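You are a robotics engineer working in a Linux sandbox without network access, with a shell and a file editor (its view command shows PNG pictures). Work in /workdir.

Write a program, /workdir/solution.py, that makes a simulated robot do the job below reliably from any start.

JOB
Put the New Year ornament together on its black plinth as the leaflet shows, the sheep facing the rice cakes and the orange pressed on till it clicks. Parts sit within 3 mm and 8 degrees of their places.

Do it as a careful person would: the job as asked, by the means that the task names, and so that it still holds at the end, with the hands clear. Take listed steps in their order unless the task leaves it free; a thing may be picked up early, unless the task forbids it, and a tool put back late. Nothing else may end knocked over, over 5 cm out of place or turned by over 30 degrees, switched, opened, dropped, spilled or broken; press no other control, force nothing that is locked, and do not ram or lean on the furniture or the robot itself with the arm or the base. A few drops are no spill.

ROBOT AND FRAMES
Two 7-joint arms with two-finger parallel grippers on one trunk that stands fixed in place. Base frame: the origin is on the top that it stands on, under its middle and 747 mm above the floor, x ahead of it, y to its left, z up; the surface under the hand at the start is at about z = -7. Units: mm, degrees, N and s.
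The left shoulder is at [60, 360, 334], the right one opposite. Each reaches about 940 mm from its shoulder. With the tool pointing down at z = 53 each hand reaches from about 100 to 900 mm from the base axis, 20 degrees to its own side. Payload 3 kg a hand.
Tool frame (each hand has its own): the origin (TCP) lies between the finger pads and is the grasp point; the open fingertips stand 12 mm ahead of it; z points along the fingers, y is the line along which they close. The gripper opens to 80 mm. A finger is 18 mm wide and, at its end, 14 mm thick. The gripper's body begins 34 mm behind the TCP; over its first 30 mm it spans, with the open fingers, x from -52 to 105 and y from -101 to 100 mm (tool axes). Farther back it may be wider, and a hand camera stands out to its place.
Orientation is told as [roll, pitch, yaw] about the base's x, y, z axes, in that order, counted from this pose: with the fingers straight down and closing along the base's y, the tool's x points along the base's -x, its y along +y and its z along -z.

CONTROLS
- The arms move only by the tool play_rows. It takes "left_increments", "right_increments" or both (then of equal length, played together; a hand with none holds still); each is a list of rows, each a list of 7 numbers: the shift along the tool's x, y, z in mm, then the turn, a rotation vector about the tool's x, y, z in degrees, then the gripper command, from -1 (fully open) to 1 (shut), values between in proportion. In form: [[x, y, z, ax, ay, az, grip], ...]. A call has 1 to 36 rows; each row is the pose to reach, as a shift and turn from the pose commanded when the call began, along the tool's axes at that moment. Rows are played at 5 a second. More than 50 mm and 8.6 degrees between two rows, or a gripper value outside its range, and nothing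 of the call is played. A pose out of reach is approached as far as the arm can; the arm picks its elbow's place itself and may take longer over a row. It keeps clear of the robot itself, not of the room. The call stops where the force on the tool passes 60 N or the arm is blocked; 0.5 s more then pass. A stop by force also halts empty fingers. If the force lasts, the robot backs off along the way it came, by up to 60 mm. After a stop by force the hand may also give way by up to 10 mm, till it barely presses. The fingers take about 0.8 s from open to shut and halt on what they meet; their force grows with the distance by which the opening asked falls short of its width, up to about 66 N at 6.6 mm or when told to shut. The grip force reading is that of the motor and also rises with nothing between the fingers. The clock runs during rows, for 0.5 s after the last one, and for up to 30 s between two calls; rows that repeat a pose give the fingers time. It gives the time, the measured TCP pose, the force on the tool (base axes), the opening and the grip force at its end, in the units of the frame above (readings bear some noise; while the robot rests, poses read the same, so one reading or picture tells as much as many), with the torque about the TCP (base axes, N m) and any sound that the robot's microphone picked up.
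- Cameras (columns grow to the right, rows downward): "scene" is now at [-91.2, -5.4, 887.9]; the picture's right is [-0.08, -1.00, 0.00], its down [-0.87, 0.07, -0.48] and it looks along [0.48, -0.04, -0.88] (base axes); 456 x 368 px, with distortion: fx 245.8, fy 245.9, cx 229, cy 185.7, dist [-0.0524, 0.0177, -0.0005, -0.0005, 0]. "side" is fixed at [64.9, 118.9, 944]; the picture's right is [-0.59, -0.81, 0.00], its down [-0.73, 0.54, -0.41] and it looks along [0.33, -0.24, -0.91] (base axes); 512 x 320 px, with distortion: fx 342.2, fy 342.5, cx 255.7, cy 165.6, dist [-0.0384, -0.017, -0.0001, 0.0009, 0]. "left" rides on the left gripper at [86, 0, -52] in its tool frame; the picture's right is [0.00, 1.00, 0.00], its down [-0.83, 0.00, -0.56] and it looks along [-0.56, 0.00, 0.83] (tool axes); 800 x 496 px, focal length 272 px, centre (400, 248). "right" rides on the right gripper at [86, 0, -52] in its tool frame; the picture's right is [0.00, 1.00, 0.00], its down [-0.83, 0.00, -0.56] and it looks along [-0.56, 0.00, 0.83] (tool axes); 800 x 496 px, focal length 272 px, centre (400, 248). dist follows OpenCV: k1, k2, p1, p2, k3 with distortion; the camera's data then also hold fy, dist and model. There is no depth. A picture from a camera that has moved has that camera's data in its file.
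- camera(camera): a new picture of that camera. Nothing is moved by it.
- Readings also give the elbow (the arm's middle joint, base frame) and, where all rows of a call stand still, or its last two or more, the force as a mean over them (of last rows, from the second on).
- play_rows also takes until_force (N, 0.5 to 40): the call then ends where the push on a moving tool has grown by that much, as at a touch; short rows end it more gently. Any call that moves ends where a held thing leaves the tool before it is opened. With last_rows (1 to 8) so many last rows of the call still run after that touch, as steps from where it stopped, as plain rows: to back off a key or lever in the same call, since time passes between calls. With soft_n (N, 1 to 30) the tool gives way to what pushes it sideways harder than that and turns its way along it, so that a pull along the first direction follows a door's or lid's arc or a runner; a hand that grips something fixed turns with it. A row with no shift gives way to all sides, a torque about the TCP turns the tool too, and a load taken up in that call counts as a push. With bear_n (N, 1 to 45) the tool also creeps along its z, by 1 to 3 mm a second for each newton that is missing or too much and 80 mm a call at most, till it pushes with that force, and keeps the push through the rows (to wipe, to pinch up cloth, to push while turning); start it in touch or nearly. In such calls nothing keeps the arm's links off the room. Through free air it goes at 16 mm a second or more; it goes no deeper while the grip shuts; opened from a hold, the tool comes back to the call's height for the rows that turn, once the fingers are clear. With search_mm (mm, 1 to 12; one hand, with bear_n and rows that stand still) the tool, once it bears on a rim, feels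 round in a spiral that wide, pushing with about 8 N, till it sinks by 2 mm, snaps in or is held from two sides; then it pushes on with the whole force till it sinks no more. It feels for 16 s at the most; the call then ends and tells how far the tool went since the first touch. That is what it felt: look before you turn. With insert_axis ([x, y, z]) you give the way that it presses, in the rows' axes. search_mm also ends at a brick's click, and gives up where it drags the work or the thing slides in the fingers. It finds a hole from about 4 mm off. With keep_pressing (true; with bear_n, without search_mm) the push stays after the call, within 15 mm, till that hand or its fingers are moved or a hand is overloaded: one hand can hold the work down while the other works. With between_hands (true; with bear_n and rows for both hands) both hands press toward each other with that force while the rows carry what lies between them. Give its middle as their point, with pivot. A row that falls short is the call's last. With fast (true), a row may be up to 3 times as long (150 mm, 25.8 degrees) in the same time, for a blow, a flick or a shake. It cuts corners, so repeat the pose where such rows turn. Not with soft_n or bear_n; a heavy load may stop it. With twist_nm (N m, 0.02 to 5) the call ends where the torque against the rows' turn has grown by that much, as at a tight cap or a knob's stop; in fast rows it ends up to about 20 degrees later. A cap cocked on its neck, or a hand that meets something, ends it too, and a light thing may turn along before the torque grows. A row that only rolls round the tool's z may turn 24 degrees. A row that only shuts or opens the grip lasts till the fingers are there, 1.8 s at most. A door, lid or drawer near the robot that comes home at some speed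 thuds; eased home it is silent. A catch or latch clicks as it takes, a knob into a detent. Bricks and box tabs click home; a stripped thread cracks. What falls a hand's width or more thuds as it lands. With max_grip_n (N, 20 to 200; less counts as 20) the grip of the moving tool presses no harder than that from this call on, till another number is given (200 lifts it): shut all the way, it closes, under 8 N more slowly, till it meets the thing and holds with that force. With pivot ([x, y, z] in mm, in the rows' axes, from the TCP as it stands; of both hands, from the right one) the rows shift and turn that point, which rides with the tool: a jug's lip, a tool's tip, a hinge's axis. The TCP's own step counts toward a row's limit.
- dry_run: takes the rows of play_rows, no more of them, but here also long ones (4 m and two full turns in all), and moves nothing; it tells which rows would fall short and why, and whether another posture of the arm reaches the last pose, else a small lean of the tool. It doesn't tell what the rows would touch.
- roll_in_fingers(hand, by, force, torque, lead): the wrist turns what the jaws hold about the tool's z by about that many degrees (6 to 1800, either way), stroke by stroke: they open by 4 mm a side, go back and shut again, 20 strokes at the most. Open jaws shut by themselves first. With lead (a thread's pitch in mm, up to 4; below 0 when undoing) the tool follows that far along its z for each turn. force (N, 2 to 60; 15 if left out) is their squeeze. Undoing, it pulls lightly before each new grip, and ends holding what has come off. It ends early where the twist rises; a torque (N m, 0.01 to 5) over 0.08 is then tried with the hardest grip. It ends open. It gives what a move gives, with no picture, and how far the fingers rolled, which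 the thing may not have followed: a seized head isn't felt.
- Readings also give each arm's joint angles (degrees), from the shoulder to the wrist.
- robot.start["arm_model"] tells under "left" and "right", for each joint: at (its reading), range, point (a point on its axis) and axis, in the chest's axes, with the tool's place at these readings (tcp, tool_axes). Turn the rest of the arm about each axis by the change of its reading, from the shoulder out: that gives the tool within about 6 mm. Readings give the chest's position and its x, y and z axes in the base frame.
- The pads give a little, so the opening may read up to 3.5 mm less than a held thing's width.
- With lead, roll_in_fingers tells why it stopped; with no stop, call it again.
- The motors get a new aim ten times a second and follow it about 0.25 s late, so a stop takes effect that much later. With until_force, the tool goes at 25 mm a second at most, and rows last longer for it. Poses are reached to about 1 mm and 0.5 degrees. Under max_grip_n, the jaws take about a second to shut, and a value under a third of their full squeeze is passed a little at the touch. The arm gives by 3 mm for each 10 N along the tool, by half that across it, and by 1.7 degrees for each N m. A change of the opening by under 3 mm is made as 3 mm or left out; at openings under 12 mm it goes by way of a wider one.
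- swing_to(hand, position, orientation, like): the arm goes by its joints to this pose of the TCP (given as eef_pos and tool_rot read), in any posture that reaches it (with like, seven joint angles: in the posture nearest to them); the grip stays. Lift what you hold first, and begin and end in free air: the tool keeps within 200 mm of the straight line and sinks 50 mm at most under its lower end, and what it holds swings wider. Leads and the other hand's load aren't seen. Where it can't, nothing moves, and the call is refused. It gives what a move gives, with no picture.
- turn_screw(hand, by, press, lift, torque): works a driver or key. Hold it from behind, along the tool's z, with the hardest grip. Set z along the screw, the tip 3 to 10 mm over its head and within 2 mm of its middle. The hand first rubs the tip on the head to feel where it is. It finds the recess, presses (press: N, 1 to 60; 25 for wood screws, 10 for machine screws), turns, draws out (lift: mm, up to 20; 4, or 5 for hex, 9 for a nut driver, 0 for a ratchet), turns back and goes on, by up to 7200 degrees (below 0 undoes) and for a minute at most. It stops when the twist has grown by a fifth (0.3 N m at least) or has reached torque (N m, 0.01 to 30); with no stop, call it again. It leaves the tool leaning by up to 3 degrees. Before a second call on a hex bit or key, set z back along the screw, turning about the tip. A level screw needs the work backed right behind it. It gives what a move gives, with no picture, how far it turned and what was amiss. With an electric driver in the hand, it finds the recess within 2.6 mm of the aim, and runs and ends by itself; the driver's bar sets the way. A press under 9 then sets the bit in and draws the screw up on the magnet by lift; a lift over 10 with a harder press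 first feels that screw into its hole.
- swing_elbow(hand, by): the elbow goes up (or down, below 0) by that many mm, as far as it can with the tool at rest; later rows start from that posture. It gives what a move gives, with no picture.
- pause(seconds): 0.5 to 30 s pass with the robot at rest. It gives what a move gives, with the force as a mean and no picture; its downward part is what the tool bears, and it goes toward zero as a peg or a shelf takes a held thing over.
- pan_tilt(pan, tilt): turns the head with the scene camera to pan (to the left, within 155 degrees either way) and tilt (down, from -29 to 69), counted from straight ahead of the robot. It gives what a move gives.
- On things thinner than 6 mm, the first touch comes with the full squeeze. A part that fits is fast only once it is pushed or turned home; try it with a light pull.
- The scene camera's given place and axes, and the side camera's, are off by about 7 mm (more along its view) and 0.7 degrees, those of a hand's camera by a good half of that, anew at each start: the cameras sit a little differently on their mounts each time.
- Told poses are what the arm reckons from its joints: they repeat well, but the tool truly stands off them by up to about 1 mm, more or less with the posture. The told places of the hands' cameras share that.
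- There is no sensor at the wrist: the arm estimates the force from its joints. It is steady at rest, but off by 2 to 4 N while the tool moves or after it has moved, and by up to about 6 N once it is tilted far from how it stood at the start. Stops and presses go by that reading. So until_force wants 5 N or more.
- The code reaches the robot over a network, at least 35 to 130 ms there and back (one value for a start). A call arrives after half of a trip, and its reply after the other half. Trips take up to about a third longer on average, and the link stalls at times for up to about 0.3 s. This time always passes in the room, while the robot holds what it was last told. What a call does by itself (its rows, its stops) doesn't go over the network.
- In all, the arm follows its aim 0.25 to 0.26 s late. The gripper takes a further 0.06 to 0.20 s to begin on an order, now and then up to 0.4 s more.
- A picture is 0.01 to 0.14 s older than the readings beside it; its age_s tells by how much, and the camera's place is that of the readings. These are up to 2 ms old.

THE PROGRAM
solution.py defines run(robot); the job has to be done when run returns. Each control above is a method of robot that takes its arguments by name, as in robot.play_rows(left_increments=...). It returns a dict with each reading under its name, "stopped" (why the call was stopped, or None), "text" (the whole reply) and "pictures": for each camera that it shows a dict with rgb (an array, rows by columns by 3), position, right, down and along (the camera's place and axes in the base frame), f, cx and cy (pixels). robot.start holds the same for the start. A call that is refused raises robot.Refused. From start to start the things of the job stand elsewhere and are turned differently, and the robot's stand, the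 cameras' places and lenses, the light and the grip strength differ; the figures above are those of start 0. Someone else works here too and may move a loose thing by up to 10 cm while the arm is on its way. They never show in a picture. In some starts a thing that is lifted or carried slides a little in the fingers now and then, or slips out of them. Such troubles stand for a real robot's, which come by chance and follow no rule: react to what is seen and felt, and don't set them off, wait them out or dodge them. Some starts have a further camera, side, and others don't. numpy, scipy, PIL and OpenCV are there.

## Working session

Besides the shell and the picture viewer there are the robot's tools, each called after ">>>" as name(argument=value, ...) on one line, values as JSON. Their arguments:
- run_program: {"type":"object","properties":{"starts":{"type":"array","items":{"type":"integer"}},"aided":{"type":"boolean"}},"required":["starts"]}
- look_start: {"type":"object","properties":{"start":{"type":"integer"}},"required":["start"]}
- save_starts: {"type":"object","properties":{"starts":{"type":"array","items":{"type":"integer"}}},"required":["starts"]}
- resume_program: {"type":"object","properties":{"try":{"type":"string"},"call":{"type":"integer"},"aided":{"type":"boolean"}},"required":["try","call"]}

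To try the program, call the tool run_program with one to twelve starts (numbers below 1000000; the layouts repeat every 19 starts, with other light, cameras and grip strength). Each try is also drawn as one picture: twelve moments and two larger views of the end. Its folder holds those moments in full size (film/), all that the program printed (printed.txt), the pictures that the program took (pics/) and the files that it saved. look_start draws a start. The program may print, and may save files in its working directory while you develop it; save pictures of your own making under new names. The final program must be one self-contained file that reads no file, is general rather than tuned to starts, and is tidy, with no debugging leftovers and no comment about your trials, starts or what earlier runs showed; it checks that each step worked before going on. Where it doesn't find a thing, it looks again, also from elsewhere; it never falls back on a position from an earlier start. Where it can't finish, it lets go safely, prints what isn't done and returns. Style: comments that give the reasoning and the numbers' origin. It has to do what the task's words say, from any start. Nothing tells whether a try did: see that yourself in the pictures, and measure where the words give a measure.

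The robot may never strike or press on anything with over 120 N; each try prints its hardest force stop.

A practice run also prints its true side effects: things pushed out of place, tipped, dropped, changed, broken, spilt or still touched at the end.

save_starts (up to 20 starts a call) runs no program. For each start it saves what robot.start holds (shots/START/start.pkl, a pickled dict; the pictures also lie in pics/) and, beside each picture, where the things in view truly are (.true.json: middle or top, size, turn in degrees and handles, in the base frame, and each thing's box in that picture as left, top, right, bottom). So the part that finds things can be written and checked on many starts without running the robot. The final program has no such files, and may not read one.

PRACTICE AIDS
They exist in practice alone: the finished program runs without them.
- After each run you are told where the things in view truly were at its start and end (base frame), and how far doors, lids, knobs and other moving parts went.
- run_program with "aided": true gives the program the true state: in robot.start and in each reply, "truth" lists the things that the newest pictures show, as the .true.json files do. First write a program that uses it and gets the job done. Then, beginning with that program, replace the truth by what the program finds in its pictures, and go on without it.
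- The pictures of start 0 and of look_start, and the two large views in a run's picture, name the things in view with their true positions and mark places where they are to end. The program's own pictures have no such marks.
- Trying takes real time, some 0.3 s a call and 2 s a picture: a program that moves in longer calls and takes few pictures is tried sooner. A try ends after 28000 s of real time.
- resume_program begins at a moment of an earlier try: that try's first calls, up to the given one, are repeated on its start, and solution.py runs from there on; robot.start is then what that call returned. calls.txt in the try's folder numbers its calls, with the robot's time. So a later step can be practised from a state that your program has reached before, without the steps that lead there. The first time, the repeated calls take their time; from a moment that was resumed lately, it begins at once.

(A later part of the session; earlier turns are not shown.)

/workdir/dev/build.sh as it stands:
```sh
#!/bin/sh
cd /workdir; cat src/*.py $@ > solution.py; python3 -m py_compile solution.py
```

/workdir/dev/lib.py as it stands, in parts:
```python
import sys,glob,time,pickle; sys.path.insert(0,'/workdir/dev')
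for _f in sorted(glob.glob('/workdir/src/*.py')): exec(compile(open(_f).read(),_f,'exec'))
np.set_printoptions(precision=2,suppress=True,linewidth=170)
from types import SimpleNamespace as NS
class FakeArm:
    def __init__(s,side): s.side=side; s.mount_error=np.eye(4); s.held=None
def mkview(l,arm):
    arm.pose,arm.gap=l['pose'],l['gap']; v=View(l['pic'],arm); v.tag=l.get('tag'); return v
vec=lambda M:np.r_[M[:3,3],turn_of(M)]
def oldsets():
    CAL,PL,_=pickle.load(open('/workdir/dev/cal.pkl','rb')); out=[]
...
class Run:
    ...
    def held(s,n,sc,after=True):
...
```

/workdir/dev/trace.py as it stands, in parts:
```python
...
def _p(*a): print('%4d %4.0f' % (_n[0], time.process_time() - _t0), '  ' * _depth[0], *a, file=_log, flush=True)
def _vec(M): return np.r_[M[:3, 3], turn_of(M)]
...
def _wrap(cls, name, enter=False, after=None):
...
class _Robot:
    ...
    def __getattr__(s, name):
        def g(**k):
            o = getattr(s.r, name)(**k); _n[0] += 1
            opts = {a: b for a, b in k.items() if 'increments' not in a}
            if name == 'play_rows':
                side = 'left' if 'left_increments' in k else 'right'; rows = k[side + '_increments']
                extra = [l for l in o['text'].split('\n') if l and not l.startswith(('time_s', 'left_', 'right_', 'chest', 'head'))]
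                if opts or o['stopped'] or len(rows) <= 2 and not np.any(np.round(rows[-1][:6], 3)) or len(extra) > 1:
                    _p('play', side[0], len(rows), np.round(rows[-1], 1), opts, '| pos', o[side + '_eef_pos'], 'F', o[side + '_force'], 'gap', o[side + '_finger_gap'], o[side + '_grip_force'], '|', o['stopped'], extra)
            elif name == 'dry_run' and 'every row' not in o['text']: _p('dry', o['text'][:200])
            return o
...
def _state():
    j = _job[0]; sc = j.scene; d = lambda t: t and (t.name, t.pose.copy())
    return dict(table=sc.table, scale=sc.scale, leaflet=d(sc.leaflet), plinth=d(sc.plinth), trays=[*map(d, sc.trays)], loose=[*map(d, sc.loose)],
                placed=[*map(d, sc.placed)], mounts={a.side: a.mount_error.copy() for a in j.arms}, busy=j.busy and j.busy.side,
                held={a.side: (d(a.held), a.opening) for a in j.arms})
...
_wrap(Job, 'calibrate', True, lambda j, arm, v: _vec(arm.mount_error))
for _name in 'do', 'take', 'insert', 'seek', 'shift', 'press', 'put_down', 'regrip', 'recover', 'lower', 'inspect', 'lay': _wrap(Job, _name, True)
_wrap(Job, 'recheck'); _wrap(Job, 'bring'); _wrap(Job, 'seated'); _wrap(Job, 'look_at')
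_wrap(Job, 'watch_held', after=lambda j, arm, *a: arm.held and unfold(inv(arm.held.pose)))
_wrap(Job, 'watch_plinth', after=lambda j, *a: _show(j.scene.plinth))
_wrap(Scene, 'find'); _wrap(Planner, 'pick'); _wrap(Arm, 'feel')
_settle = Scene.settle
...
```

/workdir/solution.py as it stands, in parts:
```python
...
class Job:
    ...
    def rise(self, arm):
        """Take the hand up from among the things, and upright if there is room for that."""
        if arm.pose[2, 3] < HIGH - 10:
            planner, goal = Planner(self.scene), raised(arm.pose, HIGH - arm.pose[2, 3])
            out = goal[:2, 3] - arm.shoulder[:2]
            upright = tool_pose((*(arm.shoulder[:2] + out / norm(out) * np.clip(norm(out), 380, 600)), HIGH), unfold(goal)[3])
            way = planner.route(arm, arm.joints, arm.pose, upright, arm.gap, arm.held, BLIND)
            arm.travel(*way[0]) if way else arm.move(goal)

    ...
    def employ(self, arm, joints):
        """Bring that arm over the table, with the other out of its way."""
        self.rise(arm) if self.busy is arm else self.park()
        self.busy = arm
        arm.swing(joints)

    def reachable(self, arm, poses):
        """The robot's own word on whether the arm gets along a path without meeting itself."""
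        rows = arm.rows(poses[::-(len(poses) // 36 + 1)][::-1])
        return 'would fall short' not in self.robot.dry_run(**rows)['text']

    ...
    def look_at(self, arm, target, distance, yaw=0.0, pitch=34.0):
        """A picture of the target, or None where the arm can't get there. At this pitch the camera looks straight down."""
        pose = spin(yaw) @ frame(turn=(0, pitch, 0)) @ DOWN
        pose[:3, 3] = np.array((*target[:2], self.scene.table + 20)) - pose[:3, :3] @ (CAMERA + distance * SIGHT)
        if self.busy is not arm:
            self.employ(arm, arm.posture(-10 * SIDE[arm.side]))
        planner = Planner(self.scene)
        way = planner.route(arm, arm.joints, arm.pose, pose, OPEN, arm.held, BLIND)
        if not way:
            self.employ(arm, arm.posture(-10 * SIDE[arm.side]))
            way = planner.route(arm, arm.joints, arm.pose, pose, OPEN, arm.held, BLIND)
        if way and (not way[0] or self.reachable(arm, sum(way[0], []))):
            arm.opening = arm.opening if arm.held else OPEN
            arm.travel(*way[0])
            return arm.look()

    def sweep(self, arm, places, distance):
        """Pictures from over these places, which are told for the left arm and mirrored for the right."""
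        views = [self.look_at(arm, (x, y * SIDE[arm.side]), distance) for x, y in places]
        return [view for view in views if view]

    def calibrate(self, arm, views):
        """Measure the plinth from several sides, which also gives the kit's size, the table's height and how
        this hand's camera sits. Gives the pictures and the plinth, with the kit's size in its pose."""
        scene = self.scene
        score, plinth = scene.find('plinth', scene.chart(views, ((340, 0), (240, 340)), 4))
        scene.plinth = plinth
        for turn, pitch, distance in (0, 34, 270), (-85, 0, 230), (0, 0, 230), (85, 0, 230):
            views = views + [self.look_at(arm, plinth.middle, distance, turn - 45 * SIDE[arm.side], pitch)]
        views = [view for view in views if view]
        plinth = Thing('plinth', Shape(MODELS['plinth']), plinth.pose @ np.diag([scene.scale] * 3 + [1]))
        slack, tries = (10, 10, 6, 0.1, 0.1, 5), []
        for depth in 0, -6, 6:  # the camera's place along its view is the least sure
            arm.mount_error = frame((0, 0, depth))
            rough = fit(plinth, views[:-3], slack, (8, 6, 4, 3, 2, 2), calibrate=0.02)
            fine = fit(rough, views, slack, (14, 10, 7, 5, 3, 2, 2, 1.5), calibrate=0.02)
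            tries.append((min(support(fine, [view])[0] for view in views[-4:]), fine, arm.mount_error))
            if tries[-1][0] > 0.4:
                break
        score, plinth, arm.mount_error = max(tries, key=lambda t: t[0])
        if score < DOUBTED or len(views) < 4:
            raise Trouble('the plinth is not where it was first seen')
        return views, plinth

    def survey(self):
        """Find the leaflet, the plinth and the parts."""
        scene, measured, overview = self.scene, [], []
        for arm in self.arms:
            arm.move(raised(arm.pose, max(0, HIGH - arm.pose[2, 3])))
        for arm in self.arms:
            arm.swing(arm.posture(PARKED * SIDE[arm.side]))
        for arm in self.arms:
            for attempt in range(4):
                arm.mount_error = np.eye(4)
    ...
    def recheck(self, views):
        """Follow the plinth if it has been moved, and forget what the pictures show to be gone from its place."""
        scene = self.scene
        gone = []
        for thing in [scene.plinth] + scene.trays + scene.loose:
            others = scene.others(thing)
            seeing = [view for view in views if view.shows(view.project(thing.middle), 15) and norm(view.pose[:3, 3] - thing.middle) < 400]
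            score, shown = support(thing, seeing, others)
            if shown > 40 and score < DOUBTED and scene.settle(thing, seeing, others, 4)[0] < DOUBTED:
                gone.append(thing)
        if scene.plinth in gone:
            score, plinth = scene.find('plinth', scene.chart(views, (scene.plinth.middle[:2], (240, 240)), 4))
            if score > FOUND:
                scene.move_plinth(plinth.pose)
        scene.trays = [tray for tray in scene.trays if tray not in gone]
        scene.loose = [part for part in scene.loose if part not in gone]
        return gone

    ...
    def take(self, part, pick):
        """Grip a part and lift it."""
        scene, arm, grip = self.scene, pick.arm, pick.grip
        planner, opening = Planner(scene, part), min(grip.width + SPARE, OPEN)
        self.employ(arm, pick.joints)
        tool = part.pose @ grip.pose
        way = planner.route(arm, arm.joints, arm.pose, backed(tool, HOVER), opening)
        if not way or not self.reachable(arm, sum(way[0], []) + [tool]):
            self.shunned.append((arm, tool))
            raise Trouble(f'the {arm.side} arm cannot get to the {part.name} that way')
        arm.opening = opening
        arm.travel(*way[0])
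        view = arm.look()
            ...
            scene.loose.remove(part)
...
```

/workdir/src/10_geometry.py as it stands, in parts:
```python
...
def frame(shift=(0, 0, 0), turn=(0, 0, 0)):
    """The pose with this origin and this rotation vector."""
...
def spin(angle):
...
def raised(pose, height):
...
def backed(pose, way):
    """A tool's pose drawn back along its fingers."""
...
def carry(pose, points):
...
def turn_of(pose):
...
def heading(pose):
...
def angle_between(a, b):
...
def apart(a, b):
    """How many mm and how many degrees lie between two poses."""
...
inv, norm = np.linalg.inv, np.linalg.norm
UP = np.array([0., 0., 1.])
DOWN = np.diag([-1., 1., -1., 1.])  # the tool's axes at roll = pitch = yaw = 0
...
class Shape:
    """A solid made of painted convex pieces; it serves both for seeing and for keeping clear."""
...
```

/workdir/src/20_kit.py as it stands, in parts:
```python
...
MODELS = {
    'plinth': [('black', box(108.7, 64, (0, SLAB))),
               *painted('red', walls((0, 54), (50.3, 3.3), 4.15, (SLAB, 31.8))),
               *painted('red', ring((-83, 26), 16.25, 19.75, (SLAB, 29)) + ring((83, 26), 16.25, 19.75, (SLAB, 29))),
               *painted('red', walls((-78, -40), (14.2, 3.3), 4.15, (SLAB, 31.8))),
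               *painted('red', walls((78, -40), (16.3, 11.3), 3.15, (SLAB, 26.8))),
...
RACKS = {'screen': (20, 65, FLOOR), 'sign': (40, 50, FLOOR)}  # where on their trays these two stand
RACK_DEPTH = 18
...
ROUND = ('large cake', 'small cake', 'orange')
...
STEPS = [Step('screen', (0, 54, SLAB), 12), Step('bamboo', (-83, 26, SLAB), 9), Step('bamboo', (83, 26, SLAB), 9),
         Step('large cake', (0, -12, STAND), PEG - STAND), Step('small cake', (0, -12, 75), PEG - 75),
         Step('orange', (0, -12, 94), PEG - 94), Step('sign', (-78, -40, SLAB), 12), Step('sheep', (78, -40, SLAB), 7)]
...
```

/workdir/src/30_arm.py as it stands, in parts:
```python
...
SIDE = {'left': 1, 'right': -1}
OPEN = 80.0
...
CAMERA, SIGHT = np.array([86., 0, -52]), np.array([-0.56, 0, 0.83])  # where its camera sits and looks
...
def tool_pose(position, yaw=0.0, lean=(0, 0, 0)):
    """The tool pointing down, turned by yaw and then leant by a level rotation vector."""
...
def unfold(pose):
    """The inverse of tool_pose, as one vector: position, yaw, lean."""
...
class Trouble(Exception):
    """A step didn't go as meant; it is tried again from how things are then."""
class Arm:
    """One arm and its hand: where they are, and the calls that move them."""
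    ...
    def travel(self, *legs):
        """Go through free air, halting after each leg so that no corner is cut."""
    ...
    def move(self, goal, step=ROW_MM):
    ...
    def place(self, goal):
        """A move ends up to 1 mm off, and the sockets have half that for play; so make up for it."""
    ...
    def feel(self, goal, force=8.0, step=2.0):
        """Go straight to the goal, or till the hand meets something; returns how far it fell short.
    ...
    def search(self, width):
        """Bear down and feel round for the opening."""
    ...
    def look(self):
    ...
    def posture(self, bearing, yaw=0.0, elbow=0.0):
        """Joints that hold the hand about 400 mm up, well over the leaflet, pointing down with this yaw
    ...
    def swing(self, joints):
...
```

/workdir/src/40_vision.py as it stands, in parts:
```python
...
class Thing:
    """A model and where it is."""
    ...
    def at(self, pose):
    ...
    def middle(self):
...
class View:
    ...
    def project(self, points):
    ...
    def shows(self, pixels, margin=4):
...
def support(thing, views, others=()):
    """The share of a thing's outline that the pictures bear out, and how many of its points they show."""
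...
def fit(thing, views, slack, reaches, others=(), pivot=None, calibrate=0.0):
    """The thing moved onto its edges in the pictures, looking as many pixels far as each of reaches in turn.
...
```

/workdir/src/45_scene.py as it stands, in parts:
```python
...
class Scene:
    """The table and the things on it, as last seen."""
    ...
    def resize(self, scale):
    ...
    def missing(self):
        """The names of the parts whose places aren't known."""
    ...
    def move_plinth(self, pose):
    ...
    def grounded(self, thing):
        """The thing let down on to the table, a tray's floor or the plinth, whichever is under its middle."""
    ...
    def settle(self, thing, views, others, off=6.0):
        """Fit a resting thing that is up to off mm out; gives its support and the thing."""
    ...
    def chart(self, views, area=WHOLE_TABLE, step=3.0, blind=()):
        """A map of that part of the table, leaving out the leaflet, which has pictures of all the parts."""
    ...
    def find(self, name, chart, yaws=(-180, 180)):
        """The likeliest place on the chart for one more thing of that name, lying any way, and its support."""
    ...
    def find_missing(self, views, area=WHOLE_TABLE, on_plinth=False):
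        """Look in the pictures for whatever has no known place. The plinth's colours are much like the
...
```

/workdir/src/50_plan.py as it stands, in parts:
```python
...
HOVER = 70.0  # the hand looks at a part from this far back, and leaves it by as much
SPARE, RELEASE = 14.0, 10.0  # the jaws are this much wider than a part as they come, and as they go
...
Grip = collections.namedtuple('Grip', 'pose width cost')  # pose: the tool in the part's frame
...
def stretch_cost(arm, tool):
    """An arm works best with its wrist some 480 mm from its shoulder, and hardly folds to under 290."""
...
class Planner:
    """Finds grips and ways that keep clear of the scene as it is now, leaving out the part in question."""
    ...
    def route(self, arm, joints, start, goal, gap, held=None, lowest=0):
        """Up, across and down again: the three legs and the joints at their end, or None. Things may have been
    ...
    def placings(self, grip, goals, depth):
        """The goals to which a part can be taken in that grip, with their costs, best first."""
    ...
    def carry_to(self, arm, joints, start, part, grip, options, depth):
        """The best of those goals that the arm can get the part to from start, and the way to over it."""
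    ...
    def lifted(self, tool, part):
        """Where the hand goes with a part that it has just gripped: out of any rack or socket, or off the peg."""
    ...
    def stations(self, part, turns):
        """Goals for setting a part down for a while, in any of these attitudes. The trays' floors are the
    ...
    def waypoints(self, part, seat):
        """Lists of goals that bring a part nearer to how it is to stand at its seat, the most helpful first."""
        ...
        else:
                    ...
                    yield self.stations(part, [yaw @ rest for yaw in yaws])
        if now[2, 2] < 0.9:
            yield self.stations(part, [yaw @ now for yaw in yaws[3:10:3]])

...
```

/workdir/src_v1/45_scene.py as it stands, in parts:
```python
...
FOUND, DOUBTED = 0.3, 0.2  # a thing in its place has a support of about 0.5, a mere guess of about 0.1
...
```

```bash
cd /workdir
wc -l src/*.py && grep -n "def " src/50_plan.py src/45_scene.py src/30_arm.py | cut -c1-130 | head -70
```

```text
  171 src/10_geometry.py
   90 src/20_kit.py
  235 src/30_arm.py
  283 src/40_vision.py
  135 src/45_scene.py
  220 src/50_plan.py
  279 src/60_job.py
 1413 total
src/50_plan.py:14:def grips(name, shape, scale):
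src/50_plan.py:29:def lean_cost(tool):
src/50_plan.py:34:def stretch_cost(arm, tool):
src/50_plan.py:43:    def __init__(self, scene, part=None):
src/50_plan.py:51:    def stance_cost(self, tool, gap, target, rise=0.0):
src/50_plan.py:65:    def clear(self, poses, gap, held, margin):
src/50_plan.py:73:    def reach(self, arm, joints, poses):
src/50_plan.py:79:    def route(self, arm, joints, start, goal, gap, held=None, lowest=0):
src/50_plan.py:99:    def postures(self, arm, tool):
src/50_plan.py:108:    def placings(self, grip, goals, depth):
src/50_plan.py:120:    def carry_to(self, arm, joints, start, part, grip, options, depth):
src/50_plan.py:122:        def effort(option):
src/50_plan.py:133:    def pick(self, arms, part, goals, depth, shunned=()):
src/50_plan.py:167:    def lifted(self, tool, part):
src/50_plan.py:173:    def stations(self, part, turns):
src/50_plan.py:190:    def waypoints(self, part, seat):
src/50_plan.py:205:    def detour(self, arms, part, seat, shunned):
src/45_scene.py:9:def turned(name, pose):
src/45_scene.py:17:    def __init__(self):
src/45_scene.py:24:    def resize(self, scale):
src/45_scene.py:28:    def new(self, name, turn=(0, 0, 0), floor=0.0):
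src/45_scene.py:33:    def others(self, *things):
src/45_scene.py:36:    def seat(self, step):
src/45_scene.py:39:    def goals(self, step):
src/45_scene.py:50:    def missing(self):
src/45_scene.py:55:    def move_plinth(self, pose):
src/45_scene.py:60:    def grounded(self, thing):
src/45_scene.py:69:    def settle(self, thing, views, others, off=6.0):
src/45_scene.py:83:    def chart(self, views, area=WHOLE_TABLE, step=3.0, blind=()):
src/45_scene.py:87:    def find(self, name, chart, yaws=(-180, 180)):
src/45_scene.py:102:    def find_tray(self, chart):
src/45_scene.py:119:    def racked(self, tray):
src/45_scene.py:123:    def find_missing(self, views, area=WHOLE_TABLE, on_plinth=False):
src/30_arm.py:27:def finger_frames(gap):
src/30_arm.py:31:def tool_pose(position, yaw=0.0, lean=(0, 0, 0)):
src/30_arm.py:36:def unfold(pose):
src/30_arm.py:42:def line(start, goal, extra_turn=0, step=ROW_MM, bow=0.0):
src/30_arm.py:62:    def __init__(self, start, side):
src/30_arm.py:74:    def forward(self, joints):
src/30_arm.py:85:    def follow(self, joints, poses, margin=3.0):
src/30_arm.py:106:    def balls(self, joints):
src/30_arm.py:120:    def __init__(self, table, clouds):
src/30_arm.py:124:    def hand_clearance(self, pose, gap):
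src/30_arm.py:139:    def part_clearance(self, pose, shape):
src/30_arm.py:143:    def arm_clearance(self, centres, radii):
src/30_arm.py:156:    def __init__(self, robot, side):
src/30_arm.py:166:    def note(self, reply):
src/30_arm.py:178:    def rows(self, poses):
src/30_arm.py:184:    def play(self, poses, **options):
src/30_arm.py:189:    def travel(self, *legs):
src/30_arm.py:198:    def move(self, goal, step=ROW_MM):
src/30_arm.py:201:    def place(self, goal):
src/30_arm.py:208:    def feel(self, goal, force=8.0, step=2.0):
src/30_arm.py:214:    def search(self, width):
src/30_arm.py:218:    def grip(self, opening):
src/30_arm.py:222:    def look(self):
src/30_arm.py:225:    def posture(self, bearing, yaw=0.0, elbow=0.0):
src/30_arm.py:231:    def swing(self, joints):
```

```bash
cd /workdir && cat > src/60_job.py <<'E'


# ---------------------------------------------------------------- the job

HIGH = 365.0  # a swing that begins this high stays over the leaflet
BLIND = 185.0  # and at this height the hand is over any part, seen or not
PARKED = 50.0  # the bearing, to its own side, of an arm that waits
ENTERED = 3.5  # a part that is this far below a socket's rim is past its chamfer
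TRIES = 12  # looks, detours and tries for one step


class Job:
    def __init__(self, robot):
        self.robot, self.scene = robot, Scene()
        self.arms = [Arm(robot, side) for side in SIDE]
        self.busy = None  # the arm that is over the table
        self.tried = []  # the hands' poses at the grips that were tried in this step
        self.unsure = False  # whether something has gone wrong since the last look round
        self.clicked = False

    # ---- getting about

    def rise(self, arm):
        """Take the hand up from among the things, and upright if there is room for that."""
        if arm.pose[2, 3] < HIGH - 10:
            planner, goal = Planner(self.scene), raised(arm.pose, HIGH - arm.pose[2, 3])
            out = goal[:2, 3] - arm.shoulder[:2]
            upright = tool_pose((*(arm.shoulder[:2] + out / norm(out) * np.clip(norm(out), 380, 600)), HIGH), unfold(goal)[3])
            way = planner.route(arm, arm.joints, arm.pose, upright, arm.gap, arm.held, BLIND)
            arm.travel(*way[0]) if way else arm.move(goal)

    def park(self):
        if self.busy:
            self.rise(self.busy)
            self.busy.swing(self.busy.posture(PARKED * SIDE[self.busy.side]))
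            self.busy = None

    def employ(self, arm, joints):
        """Bring that arm over the table, with the other out of its way."""
        self.rise(arm) if self.busy is arm else self.park()
        self.busy = arm
        arm.swing(joints)

    def reachable(self, arm, poses):
        """The robot's own word on whether the arm gets along a path without meeting itself."""
        rows = arm.rows(poses[::-(len(poses) // 36 + 1)][::-1])
        return not poses or 'would fall short' not in self.robot.dry_run(**rows)['text']

    def approach(self, arm, legs):
        """Follow a route, making sure before the way down that nothing there has been moved."""
        arm.travel(*legs[:2])
        for thing in self.recheck([arm.look()]):
            raise Trouble(f'the {thing.name} has been moved')
        arm.travel(legs[2])

    # ---- looking

    def look_at(self, arm, target, distance, yaw=0.0, pitch=34.0):
        """A picture of the target, or None where the arm can't get there. At this pitch the camera looks straight down."""
        pose = spin(yaw) @ frame(turn=(0, pitch, 0)) @ DOWN
        pose[:3, 3] = np.array((*target[:2], self.scene.table + 20)) - pose[:3, :3] @ (CAMERA + distance * SIGHT)
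        planner = Planner(self.scene)
        way = self.busy is arm and planner.route(arm, arm.joints, arm.pose, pose, OPEN, arm.held, BLIND)
        if not way and not arm.held:
            self.employ(arm, arm.posture(-10 * SIDE[arm.side]))
            way = planner.route(arm, arm.joints, arm.pose, pose, OPEN, None, BLIND)
        if way and self.reachable(arm, sum(way[0], [])):
            arm.travel(way[0][0])
            arm.opening = arm.opening if arm.held else OPEN
            arm.travel(*way[0][1:])
            return arm.look()

    def sweep(self, arm, places, distance):
        """Pictures from over these places, which are told for the left arm and mirrored for the right."""
        views = [self.look_at(arm, (x, y * SIDE[arm.side]), distance) for x, y in places]
        return [view for view in views if view]

    def handiest(self, place):
        return min(self.arms, key=lambda arm: stretch_cost(arm, tool_pose((*place[:2], 200))) - 0.3 * (arm is self.busy))

    def calibrate(self, arm, views):
        """Measure the plinth from several sides, which also gives the kit's size, the table's height and how
        this hand's camera sits. Gives the pictures and the plinth, with the kit's size in its pose."""
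        scene = self.scene
        score, plinth = scene.find('plinth', scene.chart(views, ((340, 0), (240, 340)), 4))
        scene.plinth = plinth
        for turn, pitch, distance in (0, 34, 270), (-85, 0, 230), (0, 0, 230), (85, 0, 230):
            views = views + [self.look_at(arm, plinth.middle, distance, turn - 45 * SIDE[arm.side], pitch)]
        views = [view for view in views if view]
        plinth = Thing('plinth', Shape(MODELS['plinth']), plinth.pose @ np.diag([scene.scale] * 3 + [1]))
        slack, tries = (10, 10, 6, 0.1, 0.1, 5), []
        for depth in 0, -6, 6:  # the camera's place along its view is the least sure
            arm.mount_error = frame((0, 0, depth))
            rough = fit(plinth, views[:-3], slack, (8, 6, 4, 3, 2, 2), calibrate=0.02)
            fine = fit(rough, views, slack, (14, 10, 7, 5, 3, 2, 2, 1.5), calibrate=0.02)
            tries.append((min(support(fine, [view])[0] for view in views[-4:]), fine, arm.mount_error))
            if tries[-1][0] > 0.4:
                break
        score, plinth, arm.mount_error = max(tries, key=lambda t: t[0])
        if score < DOUBTED or len(views) < 4:
            raise Trouble('the plinth is not where it was first seen')
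        return views, plinth

    def survey(self):
        """Find the leaflet, the plinth and the parts."""
        scene, measured, overview = self.scene, [], []
        for arm in self.arms:
            arm.move(raised(arm.pose, max(0, HIGH - arm.pose[2, 3])))
        for arm in self.arms:
            arm.swing(arm.posture(PARKED * SIDE[arm.side]))
        for arm in self.arms:
            for attempt in range(4):
                arm.mount_error = np.eye(4)
                views = self.sweep(arm, [(370 - 30 * attempt, 200), (370 - 30 * attempt, -30)], 400)
                scene.leaflet = scene.leaflet or scene.find('leaflet', scene.chart(views, ((450, 0), (350, 450)), 6), (-150, -30))[1]
                try:
                    measured.append(self.calibrate(arm, views))
                    break
                except Trouble:
                    if attempt == 3:
                        raise
            overview += self.sweep(arm, [(340, 30), (400, 200), (400, 380)], 300)
        # Both hands have to agree on the kit's size and on the table.
        scene.resize(np.mean([norm(plinth.pose[:3, 0]) for _, plinth in measured]))
        scene.table = np.mean([plinth.pose[2, 3] for _, plinth in measured])
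        for views, plinth in measured:
            plinth = Thing('plinth', scene.shapes['plinth'], frame((*plinth.pose[:2, 3], scene.table)) @ spin(heading(plinth.pose)))
            pose = fit(plinth, views, (3, 3, 0.01, 0.1, 0.1, 2), (3, 2, 1.5), pivot=frame(plinth.pose[:3, 3]), calibrate=1e-6).pose
            scene.plinth = plinth.at(frame((*pose[:2, 3], scene.table)) @ spin(heading(pose)))
        scene.leaflet = scene.settle(scene.grounded(scene.leaflet), overview, [])[1]
        scene.find_missing(overview)
        if scene.missing():
            self.search_table(0)

    def search_table(self, attempt):
        """Look all over the table for missing parts, from other places at each attempt."""
        places = [(x + 25 * (attempt % 3), y + 40 * (attempt % 4)) for x, y in ((260, -20), (400, 0), (440, 180), (400, 380))]
        views = [view for arm in sorted(self.arms, key=lambda arm: arm is not self.busy) for view in self.sweep(arm, places, 280)]
        self.recheck(views)
        self.scene.find_missing(views, on_plinth=attempt % 2)

    def look_round(self):
        """After a mishap: see what has changed round the hand, and find again what is missing there."""
        scene, arm = self.scene, self.busy or self.arms[0]
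        near = arm.pose[:2, 3]
        attitude = (unfold(arm.pose)[3], 10) if arm.held else (0, 34)  # what is held isn't swung about
        arm = arm if arm.held else self.handiest(near)
        views = [self.look_at(arm, near + shift, 300, *attitude) for shift in ((0, 60), (0, -60), (-50, 0))]
        views = [view for view in views if view]
        self.recheck(views)
        for on_plinth in False, True:
            if views and scene.missing() and not arm.held:
                scene.find_missing(views, (near, (230, 230)), on_plinth)

    def recheck(self, views):
        """Follow the plinth if it has been moved, and forget what the pictures show to be gone from its place."""
        scene, gone = self.scene, []
        for thing in [scene.plinth] + scene.trays + scene.loose:
            others = scene.others(thing)
            seeing = [view for view in views if view.shows(view.project(thing.middle), 15) and norm(view.pose[:3, 3] - thing.middle) < 400]
            score, shown = support(thing, seeing, others)
            if shown > 40 and score < DOUBTED and scene.settle(thing, seeing, others, 4)[0] < DOUBTED:
                gone.append(thing)
        if scene.plinth in gone:
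            score, plinth = scene.find('plinth', scene.chart(views, (scene.plinth.middle[:2], (240, 240)), 4))
            if score > FOUND:
                scene.move_plinth(plinth.pose)
        scene.trays = [tray for tray in scene.trays if tray not in gone]
        scene.loose = [part for part in scene.loose if part not in gone]
        return gone

    def watch_held(self, arm, view):
        """Measure how the part sits in the fingers; it may have slid down between the pads, or turned there."""
        others, view.held = self.scene.others(), []
        score, seen = best_fit([arm.held.at(arm.pose @ arm.taken)], [view], (0.8, 0.7, 0.7, 0.7, 1, 1.5), 5, others, arm.pose)
        down = -arm.pose[2, :3] * (1, 0, 1)
        slides = [arm.held.at(arm.pose @ frame(down * way, (0, turn, 0)) @ arm.taken)
                  for way in (0, 4, 8, 13) for turn in (0, -10, 10, -22, 22)]
        slid_score, slid = best_fit(slides, [view], (3, 0.7, 3, 1, 6, 2), 8, others, arm.pose)
        if slid_score > max(score + 0.05, FOUND):
            score, seen, arm.taken = slid_score, slid, inv(arm.pose) @ slid.pose
        arm.held, view.held = seen.at(inv(arm.pose) @ seen.pose), [seen]
        return score

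    def watch_plinth(self, view, step):
        """Measure the plinth, which is light and may have been nudged. The fit may tilt it a little to take up
        the camera's errors, so it is levelled again about the place where the step's part enters."""
        scene = self.scene
        plinth, others = scene.grounded(scene.plinth), scene.others(scene.plinth)
        fits = [scene.settle(plinth, [view], others, 4)]
        if fits[0][0] < 0.5:
            fits += [scene.settle(plinth.at(frame(carry(spin(a), (8, 0, 0))) @ plinth.pose), [view], others) for a in range(0, 360, 60)]
        score, plinth = max(fits, key=lambda found: found[0])
        if score > FOUND:
            entry = (step.seat + step.depth * UP) * scene.scale
            scene.move_plinth(frame(carry(plinth.pose, entry)) @ spin(heading(plinth.pose)) @ frame(-entry))
        return score

    def sits(self, step, view):
        """Whether the picture shows that step's part well within the job's 3 mm and 8 degrees of its seat."""
        scene, part = self.scene, self.scene.placed[step]
        self.watch_plinth(view, step)
        guesses = [part.at(part.pose @ frame(turn=(lean, 0, 0))) for lean in ((0, -3, 3) if step.name in RACKS else [0])]
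        score, seen = best_fit(guesses, [view], (0.7, 0.7, 2, 3, 3, 6), 5, scene.others(part), part.pose)
        error = inv(part.pose) @ seen.pose
        turn = angle_between(error[:3, 2], UP) if step.name in ROUND else norm(turn_of(error))
        return score > FOUND and norm(error[:3, 3]) < 2.4 and turn < 6

    def front_view(self, turn):
        """A picture of the ornament, taken that many degrees round from its front."""
        plinth = self.scene.plinth
        return self.look_at(self.handiest(plinth.middle), plinth.middle, 250, heading(plinth.pose) + 90 + turn, 0)

    def verify(self, step, views):
        """Make sure that a part sits in its place, looking from other sides while that is in doubt.
        If it doesn't, it counts as loose again: on its socket's rim, or somewhere yet to be found."""
        scene, views = self.scene, list(views)
        if any(self.sits(step, view) for view in views):
            return
        for view in filter(None, map(self.front_view, (0, 60, -60))):
            self.recheck([view])
            views.append(view)
            if self.sits(step, view):
                return
        part = scene.placed.pop(step)
        guesses = [part.at(part.pose @ frame((0, 0, height), turn)) for height in np.arange(0, step.depth + 4, 6)
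                   for turn in ((0, 0, 0), (15, 0, 0), (-15, 0, 0), (0, 15, 0), (0, -15, 0))]
        score, seen = best_fit(guesses, views[-3:], (4, 4, 4, 8, 8, 12), 8, scene.others())
        if score > FOUND:
            scene.loose.append(seen)
        raise Trouble(f'the {step.name} does not sit in its place')

    # ---- handling

    def take(self, part, pick):
        """Grip a part and lift it."""
        scene, arm, grip = self.scene, pick.arm, pick.grip
        self.employ(arm, pick.joints)
        planner, tool = Planner(scene, part), part.pose @ grip.pose
        self.tried.append((arm, tool))
        arm.opening = min(grip.width + SPARE, OPEN)
        way = planner.route(arm, arm.joints, arm.pose, backed(tool, HOVER), arm.opening)
        if not way or not self.reachable(arm, sum(way[0], []) + [tool]):
            raise Trouble(f'the {arm.side} arm cannot get to the {part.name} that way')
        self.approach(arm, way[0])
        scene.loose.remove(part)  # whatever goes wrong from here on, it has to be found anew
        score, seen = scene.settle(part, [arm.look()], scene.others(), 4)
        if score < FOUND or norm(seen.middle - part.middle) > 8:
            raise Trouble(f'the {part.name} is not where it was')
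        tool = seen.pose @ grip.pose
        arm.move(backed(tool, 30), 20)
        if arm.feel(tool, step=3) < 3:
            arm.grip(0)
        if arm.opening or abs(arm.gap + 1.5 - grip.width) > 3.5:  # the pads give by up to 3 mm
            self.let_go(arm)
            raise Trouble(f'the fingers did not get round the {part.name}')
        # The pads centre the part and square it; what the hand is off in their plane remains.
        error = inv(arm.pose) @ tool
        arm.taken = frame(error[:3, 3] * (1, 0, 1), turn_of(error) * (0, 1, 0)) @ inv(grip.pose)
        arm.held = part.at(arm.taken)
        arm.move(planner.lifted(arm.pose, part), 8)
        self.watch_held(arm, arm.look())

    def let_go(self, arm):
        arm.held = None
        arm.grip(arm.opening or arm.gap + 1 + RELEASE)
        arm.move(backed(arm.pose, HOVER), 15)

    def bring(self, arm, goals, depth):
        """Carry the held part to over one of the goals; gives that goal, or None if there is no way in this grip."""
        planner, grip = Planner(self.scene), Grip(inv(arm.held.pose), arm.gap + 1, 0)
        found = planner.carry_to(arm, arm.joints, arm.pose, arm.held, grip, planner.placings(grip, goals, depth), depth)
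        if found and self.reachable(arm, sum(found[1], [])):
            self.approach(arm, found[1])
            return found[0]

    def aim(self, arm, step, goal):
        """Line the held part up just over its socket, with both in one picture so that the camera's errors
        cancel. Gives the tool's pose with the part seated, or None if the way has to be planned anew."""
        scene = self.scene
        offset, planned = inv(scene.seat(step)) @ goal, goal @ inv(arm.held.pose)
        for height in 6, 2:
            view = arm.look()
            self.watch_held(arm, view)
            if self.watch_plinth(view, step) < DOUBTED:
                raise Trouble('the plinth is not where it was')
            tool = scene.seat(step) @ offset @ inv(arm.held.pose)
            way, turn = apart(tool, planned)
            if way > 8 or turn > 4:
                return None
            arm.place(raised(tool, step.depth * scene.scale + height))
        return tool

    def lower(self, arm, tool, depth, width):
        """Let the held part down into a socket that deep, searching that wide if it meets the rim; True if it went in."""
        def short():
            return arm.pose[2, 3] - tool[2, 3]

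        arm.feel(raised(tool, -3))
        if short() > depth - ENTERED:
            arm.search(width)
        if 2 < short() < depth - ENTERED:  # it is in, but rubs
            arm.feel(raised(arm.pose, -short() - 3), 18)
        return short() < depth - ENTERED

    def press(self, arm):
        """Push till the orange clicks, which takes up to 42 N; the stop comes some 8 N late."""
        for force in 22, 40:
            if not arm.clicked:
                arm.feel(raised(arm.pose, -20), force)

    def press_from_above(self, arm, step):
        """An orange that slid in the fingers before it clicked is pushed on with the shut fingertips."""
        arm.grip(0)
        tip = (np.clip(-40 * arm.pose[2, 0], -9, 9), 0, 12)  # their lowest edge
        top = raised(self.scene.seat(step), self.scene.shapes[step.name].corners[:, 2].max())[:3, 3]
        tool = frame(top - carry(arm.pose, tip)) @ arm.pose
        arm.move(raised(tool, 30), 15)
        arm.feel(raised(tool, -3))
        self.press(arm)
        arm.move(raised(tool, HOVER), 15)

    def insert(self, arm, step):
        """Put the held part into its socket or on the peg and let go; or set it down if that fails in this grip."""
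        scene, depth = self.scene, step.depth * self.scene.scale
        arm.clicked = False
        for attempt in range(4):
            goal = self.bring(arm, scene.goals(step), depth)
            if goal is None:
                break
            tool = self.aim(arm, step, goal)
            if tool is not None and self.lower(arm, tool, depth, 3 + attempt):
                if step.name == 'orange':
                    self.press(arm)
                scene.placed[step] = arm.held.at(scene.seat(step))
                self.let_go(arm)
                self.verify(step, [arm.look()]) if step.name != 'orange' or arm.clicked else self.press_from_above(arm, step)
                self.clicked |= step.name == 'orange' and arm.clicked
                return
        self.put_down(arm, scene.seat(step))

    def put_down(self, arm, seat, goals=None):
        """Set the held part down on a tray, at one of the goals or else in any way that this grip allows."""
        scene, depth = self.scene, RACK_DEPTH * self.scene.scale
        for goals in [goals] if goals else Planner(scene).waypoints(arm.held.at(arm.pose @ arm.held.pose), seat):
            goal = self.bring(arm, goals, depth)
            if goal is not None:
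                self.watch_held(arm, arm.look())
                tool = goal @ inv(arm.held.pose)
                arm.place(raised(tool, depth + 3))
                if self.lower(arm, tool, depth, 4):
                    scene.loose.append(arm.held.at(goal))
                    return self.let_go(arm)
        raise Trouble(f'there is no place to set the {arm.held.name} down')

    # ---- the steps

    def advance(self, step, attempt):
        """Do the next thing that a step needs: find its part, make it fit to be taken, or put it in."""
        scene, arm, seat = self.scene, self.busy, self.scene.seat(step)
        if arm and arm.held:
            return self.insert(arm, step) if arm.held.name == step.name else self.put_down(arm, seat)
        parts = [part for part in scene.loose if part.name == step.name]
        for part in parts:
            pick = Planner(scene, part).pick(self.arms, part, scene.goals(step), step.depth * scene.scale, self.tried)
            if pick:
                self.take(part, pick)
                return self.insert(pick.arm, step)
        for part in parts:
            detour = Planner(scene, part).detour(self.arms, part, seat, self.tried)
            if detour:
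                part, pick, goals = detour
                self.take(part, pick)
                return self.put_down(pick.arm, seat, goals)
        scene.loose = [part for part in scene.loose if part not in parts]  # they may have been seen wrongly
        self.search_table(attempt)

    def do(self, step):
        """One step of the leaflet, taken up again from how things are after any mishap."""
        self.tried = []
        for attempt in range(TRIES):
            try:
                if self.unsure:
                    self.unsure = False
                    self.look_round()
                self.advance(step, attempt)
            except (Trouble, self.robot.Refused) as trouble:
                print(f'{step.name}: {trouble}')
                self.unsure = True
            if step in self.scene.placed:
                return
        raise Trouble(f'the {step.name} could not be put in its place')

    def inspect(self):
        """See that no later step has upset an earlier one. The clicked orange holds the cakes."""
        views = [view for view in map(self.front_view, (35, -35)) if view]
        self.recheck(views)
        for step in STEPS:
            if step.name not in ROUND:
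                try:
                    self.verify(step, views)
                except Trouble as trouble:
                    print(trouble)
                    self.unsure = True

    def assemble(self):
        self.survey()
        for _ in range(3):
            for step in STEPS:
                if step not in self.scene.placed:
                    self.do(step)
            self.inspect()
            if len(self.scene.placed) == len(STEPS):
                return

    def finish(self):
        """Leave with empty hands, clear of the work."""
        arm = self.busy
        try:
            if arm and arm.held:
                self.put_down(arm, self.scene.plinth.pose)
        except Trouble:
            if arm.held:
                arm.feel(raised(arm.pose, self.scene.table - arm.pose[2, 3]))
                self.let_go(arm)
        self.park()


def run(robot):
    job = Job(robot)
    for stage in job.assemble, job.finish:
        try:
            stage()
        except (Trouble, robot.Refused) as trouble:
            print('Stopped:', trouble)
    left = [step.name for step in STEPS if step not in job.scene.placed]
    if left:
        print('Not in place:', ', '.join(left))
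    elif not job.clicked:
        print('All parts are in place, but the orange was not heard to click.')
    else:
        print('The ornament is together.')
E
python3 - <<'E'
f='/workdir/dev/trace.py'; s=open(f).read()
s=s.replace("placed=[*map(d, sc.placed)],","placed=[*map(d, sc.placed.values())], steps=[STEPS.index(k) for k in sc.placed],")
s=s.replace("for _name in 'do', 'take', 'insert', 'seek', 'shift', 'press', 'put_down', 'regrip', 'recover', 'lower', 'inspect', 'lay':","for _name in 'do', 'take', 'insert', 'search_table', 'look_round', 'press', 'press_from_above', 'put_down', 'lower', 'inspect', 'verify', 'aim', 'finish':")
s=s.replace("_wrap(Job, 'seated')","_wrap(Job, 'sits')")
s=s.replace("_wrap(Planner, 'pick');","_wrap(Planner, 'pick'); _wrap(Planner, 'detour');")
s=s.replace("import sys\nScene.settle = _st\n",'''import sys
Scene.settle = _st
_bf = best_fit
def best_fit(guesses, views, *a, **k):
    r = _bf(guesses, views, *a, **k); who = sys._getframe(1).f_code.co_name
    if who in ('sits', 'verify', 'watch_held'):
        g = guesses[0].pose; ref = views[0].tool if who == 'watch_held' else g
        _p('  fit', who, r[1].name, len(guesses), '%.2f' % r[0], _vec(inv(ref) @ r[1].pose @ inv(g) @ ref).round(1))
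    return r
''')
s=s.replace("extra = [l for l in o['text'].split('\\n') if l and not l.startswith(('time_s', 'left_', 'right_', 'chest', 'head'))]","extra = [l for l in o['text'].split('\\n') if l and not l.startswith(('time_s', 'left_', 'right_', 'chest', 'head', 'left joints', 'right joints', 'stopped'))]")
s=s.replace("or len(extra) > 1:","or extra:").replace("'|', o['stopped'], extra)","'|', (o['stopped'] or '').split('): ')[-1][:45], extra or '')")
s=s.replace("opts = {a: b for a, b in k.items() if 'increments' not in a}","opts = {a: b for a, b in k.items() if 'increments' not in a and a != 'insert_axis'}")
open(f,'w').write(s)
f='/workdir/src/50_plan.py'; s=open(f).read()
s=s.replace("""        if now[2, 2] < 0.9:
            yield self.stations(part, [yaw @ now for yaw in yaws[3:10:3]])""","""        if now[2, 2] < 0.9:
            yield self.stations(part, [yaw @ now for yaw in yaws[3:10:3]])""")
open(f,'w').write(s)
E
cat > /tmp/t1.py <<'E'
exec(open('/workdir/dev/lib.py').read())
R=Run('009_start0')
for n,r in enumerate(R.recs):
    if n<18: continue
    sc=R.scene(n); v=R.view(n); J=Job.__new__(Job); J.scene=sc; out=''
    if r['held']:
        name,P=r['held']
        first=[q for q in R.recs[max(0,n-2):n+1] if q['held'] and q['held'][0]==name][0]
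        arm=NS(pose=r['pose'],held=Thing(name,sc.shapes[name],P),taken=first['held'][1]); t0=time.time()
        s=J.watch_held(arm,v); out=f'{name} {s:.2f} {vec(arm.held.pose@inv(first["held"][1])).round(1)} slid={arm.taken is not first["held"][1]} {time.time()-t0:.1f}s'
    low=[]
    for t in [sc.plinth]+sc.trays+sc.loose:
        if v.shows(v.project(t.middle),15) and norm(v.pose[:3,3]-t.middle)<400:
            s,sh=support(t,[v],sc.others(t))
            if s<.3: low.append('%s %.2f/%d'%(t.name,s,sh))
    print(n,out,low,[t.name for t in J.recheck([v])])
E
export OMP_NUM_THREADS=1 OPENBLAS_NUM_THREADS=1; python3 /tmp/t1.py
```

```text
18  [] []
19 screen 0.50 [ 0.1  0.2 -0.1 -0.2  0.3 -0. ] slid=False 0.3s [] []
20 screen 0.54 [-0.  -0.3 -0.1 -0.1 -0.1 -0. ] slid=False 0.5s [] []
21 screen 0.53 [ 0.   0.2 -0.  -0.1 -0.  -0. ] slid=False 0.5s [] []
22  [] []
23  [] []
24 bamboo 0.67 [-0.2 -0.1  0.1  0.7 -0.6  0.1] slid=False 0.9s ['sheep 0.00/0'] []
25 bamboo 0.67 [-0.3 -0.1 -0.1  0.7 -0.7  0.2] slid=False 0.9s ['sheep 0.13/44'] ['sheep']
26 bamboo 0.65 [-0.3 -0.2 -0.1  0.8 -0.6  0.2] slid=False 0.9s ['screen tray 0.00/0', 'small cake 0.00/0', 'sheep 0.00/0'] []
27  [] []
28  [] []
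29 bamboo 0.69 [ 0.8 -0.2  0.7 -0.   0.4 -0.2] slid=False 0.6s [] []
30 bamboo 0.70 [ 0.6 -0.3  0.4 -0.1  0.4 -0.3] slid=False 0.9s [] []
31 bamboo 0.69 [ 0.7 -0.2  0.5 -0.1  0.4 -0.3] slid=False 0.9s ['sheep 0.00/0'] []
32  [] []
33  ['sign 0.28/72'] []
34 large cake 0.55 [ 0.4  0.1 -1.  -0.1 -0.7 -0. ] slid=False 0.3s ['sign 0.07/109'] []
35 large cake 0.72 [ 0.3  0.2 -0.9 -0.2 -0.8  0.1] slid=False 0.5s ['sign tray 0.00/1'] []
36 large cake 0.65 [ 0.5 -0.1 -0.7 -0.1 -0.8  0.1] slid=False 0.5s ['sign tray 0.00/0', 'sign 0.00/0'] []
37  ['plinth 0.11/1000', 'sign tray 0.00/1'] []
38  [] []
39 small cake 0.47 [-0.2  0.2 -0.5 -0.2 -0.6  0. ] slid=False 0.3s ['sheep 0.20/109'] []
40 small cake 0.50 [ 0.  -0.3  3.7 -0.2  0.5  0.1] slid=True 0.5s ['plinth 0.13/848', 'sheep 0.00/0'] []
41 small cake 0.47 [-0.  -0.3  3.8 -0.1  0.4  0. ] slid=True 0.5s ['sheep 0.18/3'] []
42  ['plinth 0.12/955'] []
43  [] []
44 orange 0.62 [ 0.7 -0.   0.5 -0.  -4.6  0. ] slid=True 0.3s [] []
45 orange 0.47 [ 1.   0.2  0.4  0.1 -5.   0.1] slid=True 0.4s ['sign 0.20/1'] []
46 orange 0.55 [ 1.  -0.   0.5 -0.  -4.8  0.1] slid=True 0.4s ['sign tray 0.14/5', 'sign 0.00/0'] []
47  [] []
48  [] []
49 sign 0.72 [-0.2 -0.3 -0.2 -0.1 -0.2  0.1] slid=False 0.4s [] []
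50 sign 0.86 [-0.1 -0.1 -0.   0.1 -0.3  0.4] slid=False 0.5s [] []
51 sign 0.88 [-0.1 -0.  -0.   0.  -0.2  0.5] slid=False 0.4s [] []
52  [] []
53  [] []
54 sheep 0.05 [-0.  -0.   0.  -0.  -0.  -0.1] slid=False 0.5s [] []
```

```bash
cd /workdir && python3 - <<'E'
f='src/60_job.py'; s=open(f).read()
s=s.replace("if shown > 40 and score < DOUBTED and scene.settle","if shown > 60 and score < DOUBTED and scene.settle")
s=s.replace("""                    self.unsure = False
                    self.look_round()
""","""                    self.look_round()
""")
s=s.replace("""                scene.find_missing(views, (near, (230, 230)), on_plinth)
""","""                scene.find_missing(views, (near, (230, 230)), on_plinth)
        self.unsure = bool(arm.held) and len(scene.missing()) > 1  # that has to wait till the hand is empty
""")
open(f,'w').write(s)
E
dev/build.sh dev/trace.py
```

```text
(no output)
```

>>> run_program(starts=[0,3])

```text
start 0: the program ran to its end; ended at 485 s after 332 calls; force stops 0; side effects: none; picture: runs/010_start0/film.png
truly, at the start (base frame, mm): ornament plinth middle [352.0, -97.0, 42.0], turned 7.0 degrees; large rice cake middle [294.0, 104.0, 9.0], turned -81.0 degrees; small rice cake middle [355.0, -311.0, 8.0], turned -81.0 degrees; gold screen middle [472.0, -355.0, 53.0], turned -81.0 degrees; bamboo decoration middle [381.0, 53.0, 31.0], turned 26.0 degrees; bamboo decoration middle [520.0, -327.0, 31.0], turned -40.0 degrees; greeting sign middle [383.0, 118.0, 29.0], turned -81.0 degrees; clay sheep middle [446.0, -216.0, 12.0], turned -15.0 degrees; wooden orange middle [253.0, 240.0, 4.0], turned 164.0 degrees; ornament leaflet middle [593.0, -62.0, 126.0], turned -82.0 degrees; rice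 cake board middle [330.0, 148.0, 4.0], turned -81.0 degrees; blue t-shirt middle [415.0, 420.0, 4.0], its own corners (two of the hem, then the upper outer ends) [[530.0, 462.0, 4.0], [540.0, 396.0, 1.0], [455.0, 353.0, 2.0], [435.0, 497.0, 4.0]], the middle of its top edge [537.0, 441.0, 0.0], 27% lying open; gold screen board middle [409.0, -346.0, 4.0], turned -81.0 degrees; yuzu soap middle [611.0, 456.0, 12.0], turned -81.0 degrees
truly, at the end (base frame, mm): ornament plinth middle [354.0, -101.0, 42.0], turned 7.0 degrees; large rice cake middle [356.0, -112.0, 53.0], turned -44.0 degrees; small rice cake middle [355.0, -112.0, 72.0], turned -15.0 degrees; gold screen middle [348.0, -51.0, 66.0], turned 7.0 degrees; bamboo decoration middle [274.0, -87.0, 50.0], turned 9.0 degrees; bamboo decoration middle [428.0, -66.0, 50.0], turned 6.0 degrees; greeting sign middle [286.0, -148.0, 42.0], turned 7.0 degrees; clay sheep middle [429.0, -129.0, 31.0], turned 7.0 degrees; wooden orange middle [356.0, -112.0, 93.0], turned 163.0 degrees
The ornament is together.

start 3: the program ran to its end; ended at 517 s after 402 calls; force stops 0; side effects: none; picture: runs/010_start3/film.png
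truly, at the start (base frame, mm): ornament plinth middle [265.0, -60.0, 43.0], turned -150.0 degrees; large rice cake middle [236.0, 191.0, 10.0], turned -85.0 degrees; small rice cake middle [267.0, -226.0, 8.0], turned -85.0 degrees; gold screen middle [383.0, -279.0, 54.0], turned -85.0 degrees; bamboo decoration middle [240.0, 126.0, 32.0], turned -6.0 degrees; bamboo decoration middle [300.0, -310.0, 38.0], turned 163.0 degrees; greeting sign middle [327.0, 199.0, 30.0], turned -85.0 degrees; clay sheep middle [317.0, -366.0, 13.0], turned -3.0 degrees; wooden orange middle [300.0, 131.0, 5.0], turned 171.0 degrees; ornament leaflet middle [520.0, -70.0, 126.0], turned -86.0 degrees; gold screen board middle [319.0, -265.0, 5.0], turned -85.0 degrees; yuzu soap middle [577.0, 520.0, 6.0], turned -85.0 degrees; blue t-shirt middle [379.0, 498.0, 5.0], its own corners (two of the hem, then the upper outer ends) [[497.0, 532.0, 5.0], [502.0, 466.0, 2.0], [414.0, 428.0, 3.0], [404.0, 573.0, 5.0]], the middle of its top edge [503.0, 510.0, 1.0], 27% lying open
truly, at the end (base frame, mm): ornament plinth middle [265.0, -60.0, 43.0], turned -150.0 degrees; large rice cake middle [236.0, 191.0, 10.0], turned -85.0 degrees; small rice cake middle [267.0, -226.0, 8.0], turned -85.0 degrees; gold screen middle [332.0, -287.0, 26.0], turned -85.0 degrees; bamboo decoration middle [240.0, 126.0, 32.0], turned -6.0 degrees; bamboo decoration middle [246.0, -326.0, 14.0], turned 106.0 degrees; greeting sign middle [327.0, 199.0, 30.0], turned -85.0 degrees; clay sheep middle [317.0, -366.0, 13.0], turned -3.0 degrees; wooden orange middle [300.0, 131.0, 5.0], turned 171.0 degrees; blue t-shirt middle [379.0, 498.0, 5.0], its own corners (two of the hem, then the upper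 outer ends) [[497.0, 532.0, 5.0], [502.0, 466.0, 2.0], [414.0, 428.0, 3.0], [404.0, 573.0, 5.0]], the middle of its top edge [503.0, 510.0, 1.0], 27% lying open
screen: the bamboo has been moved
Stopped: the screen could not be put in its place
Not in place: screen, bamboo, bamboo, large cake, small cake, orange, sign, sheep
```

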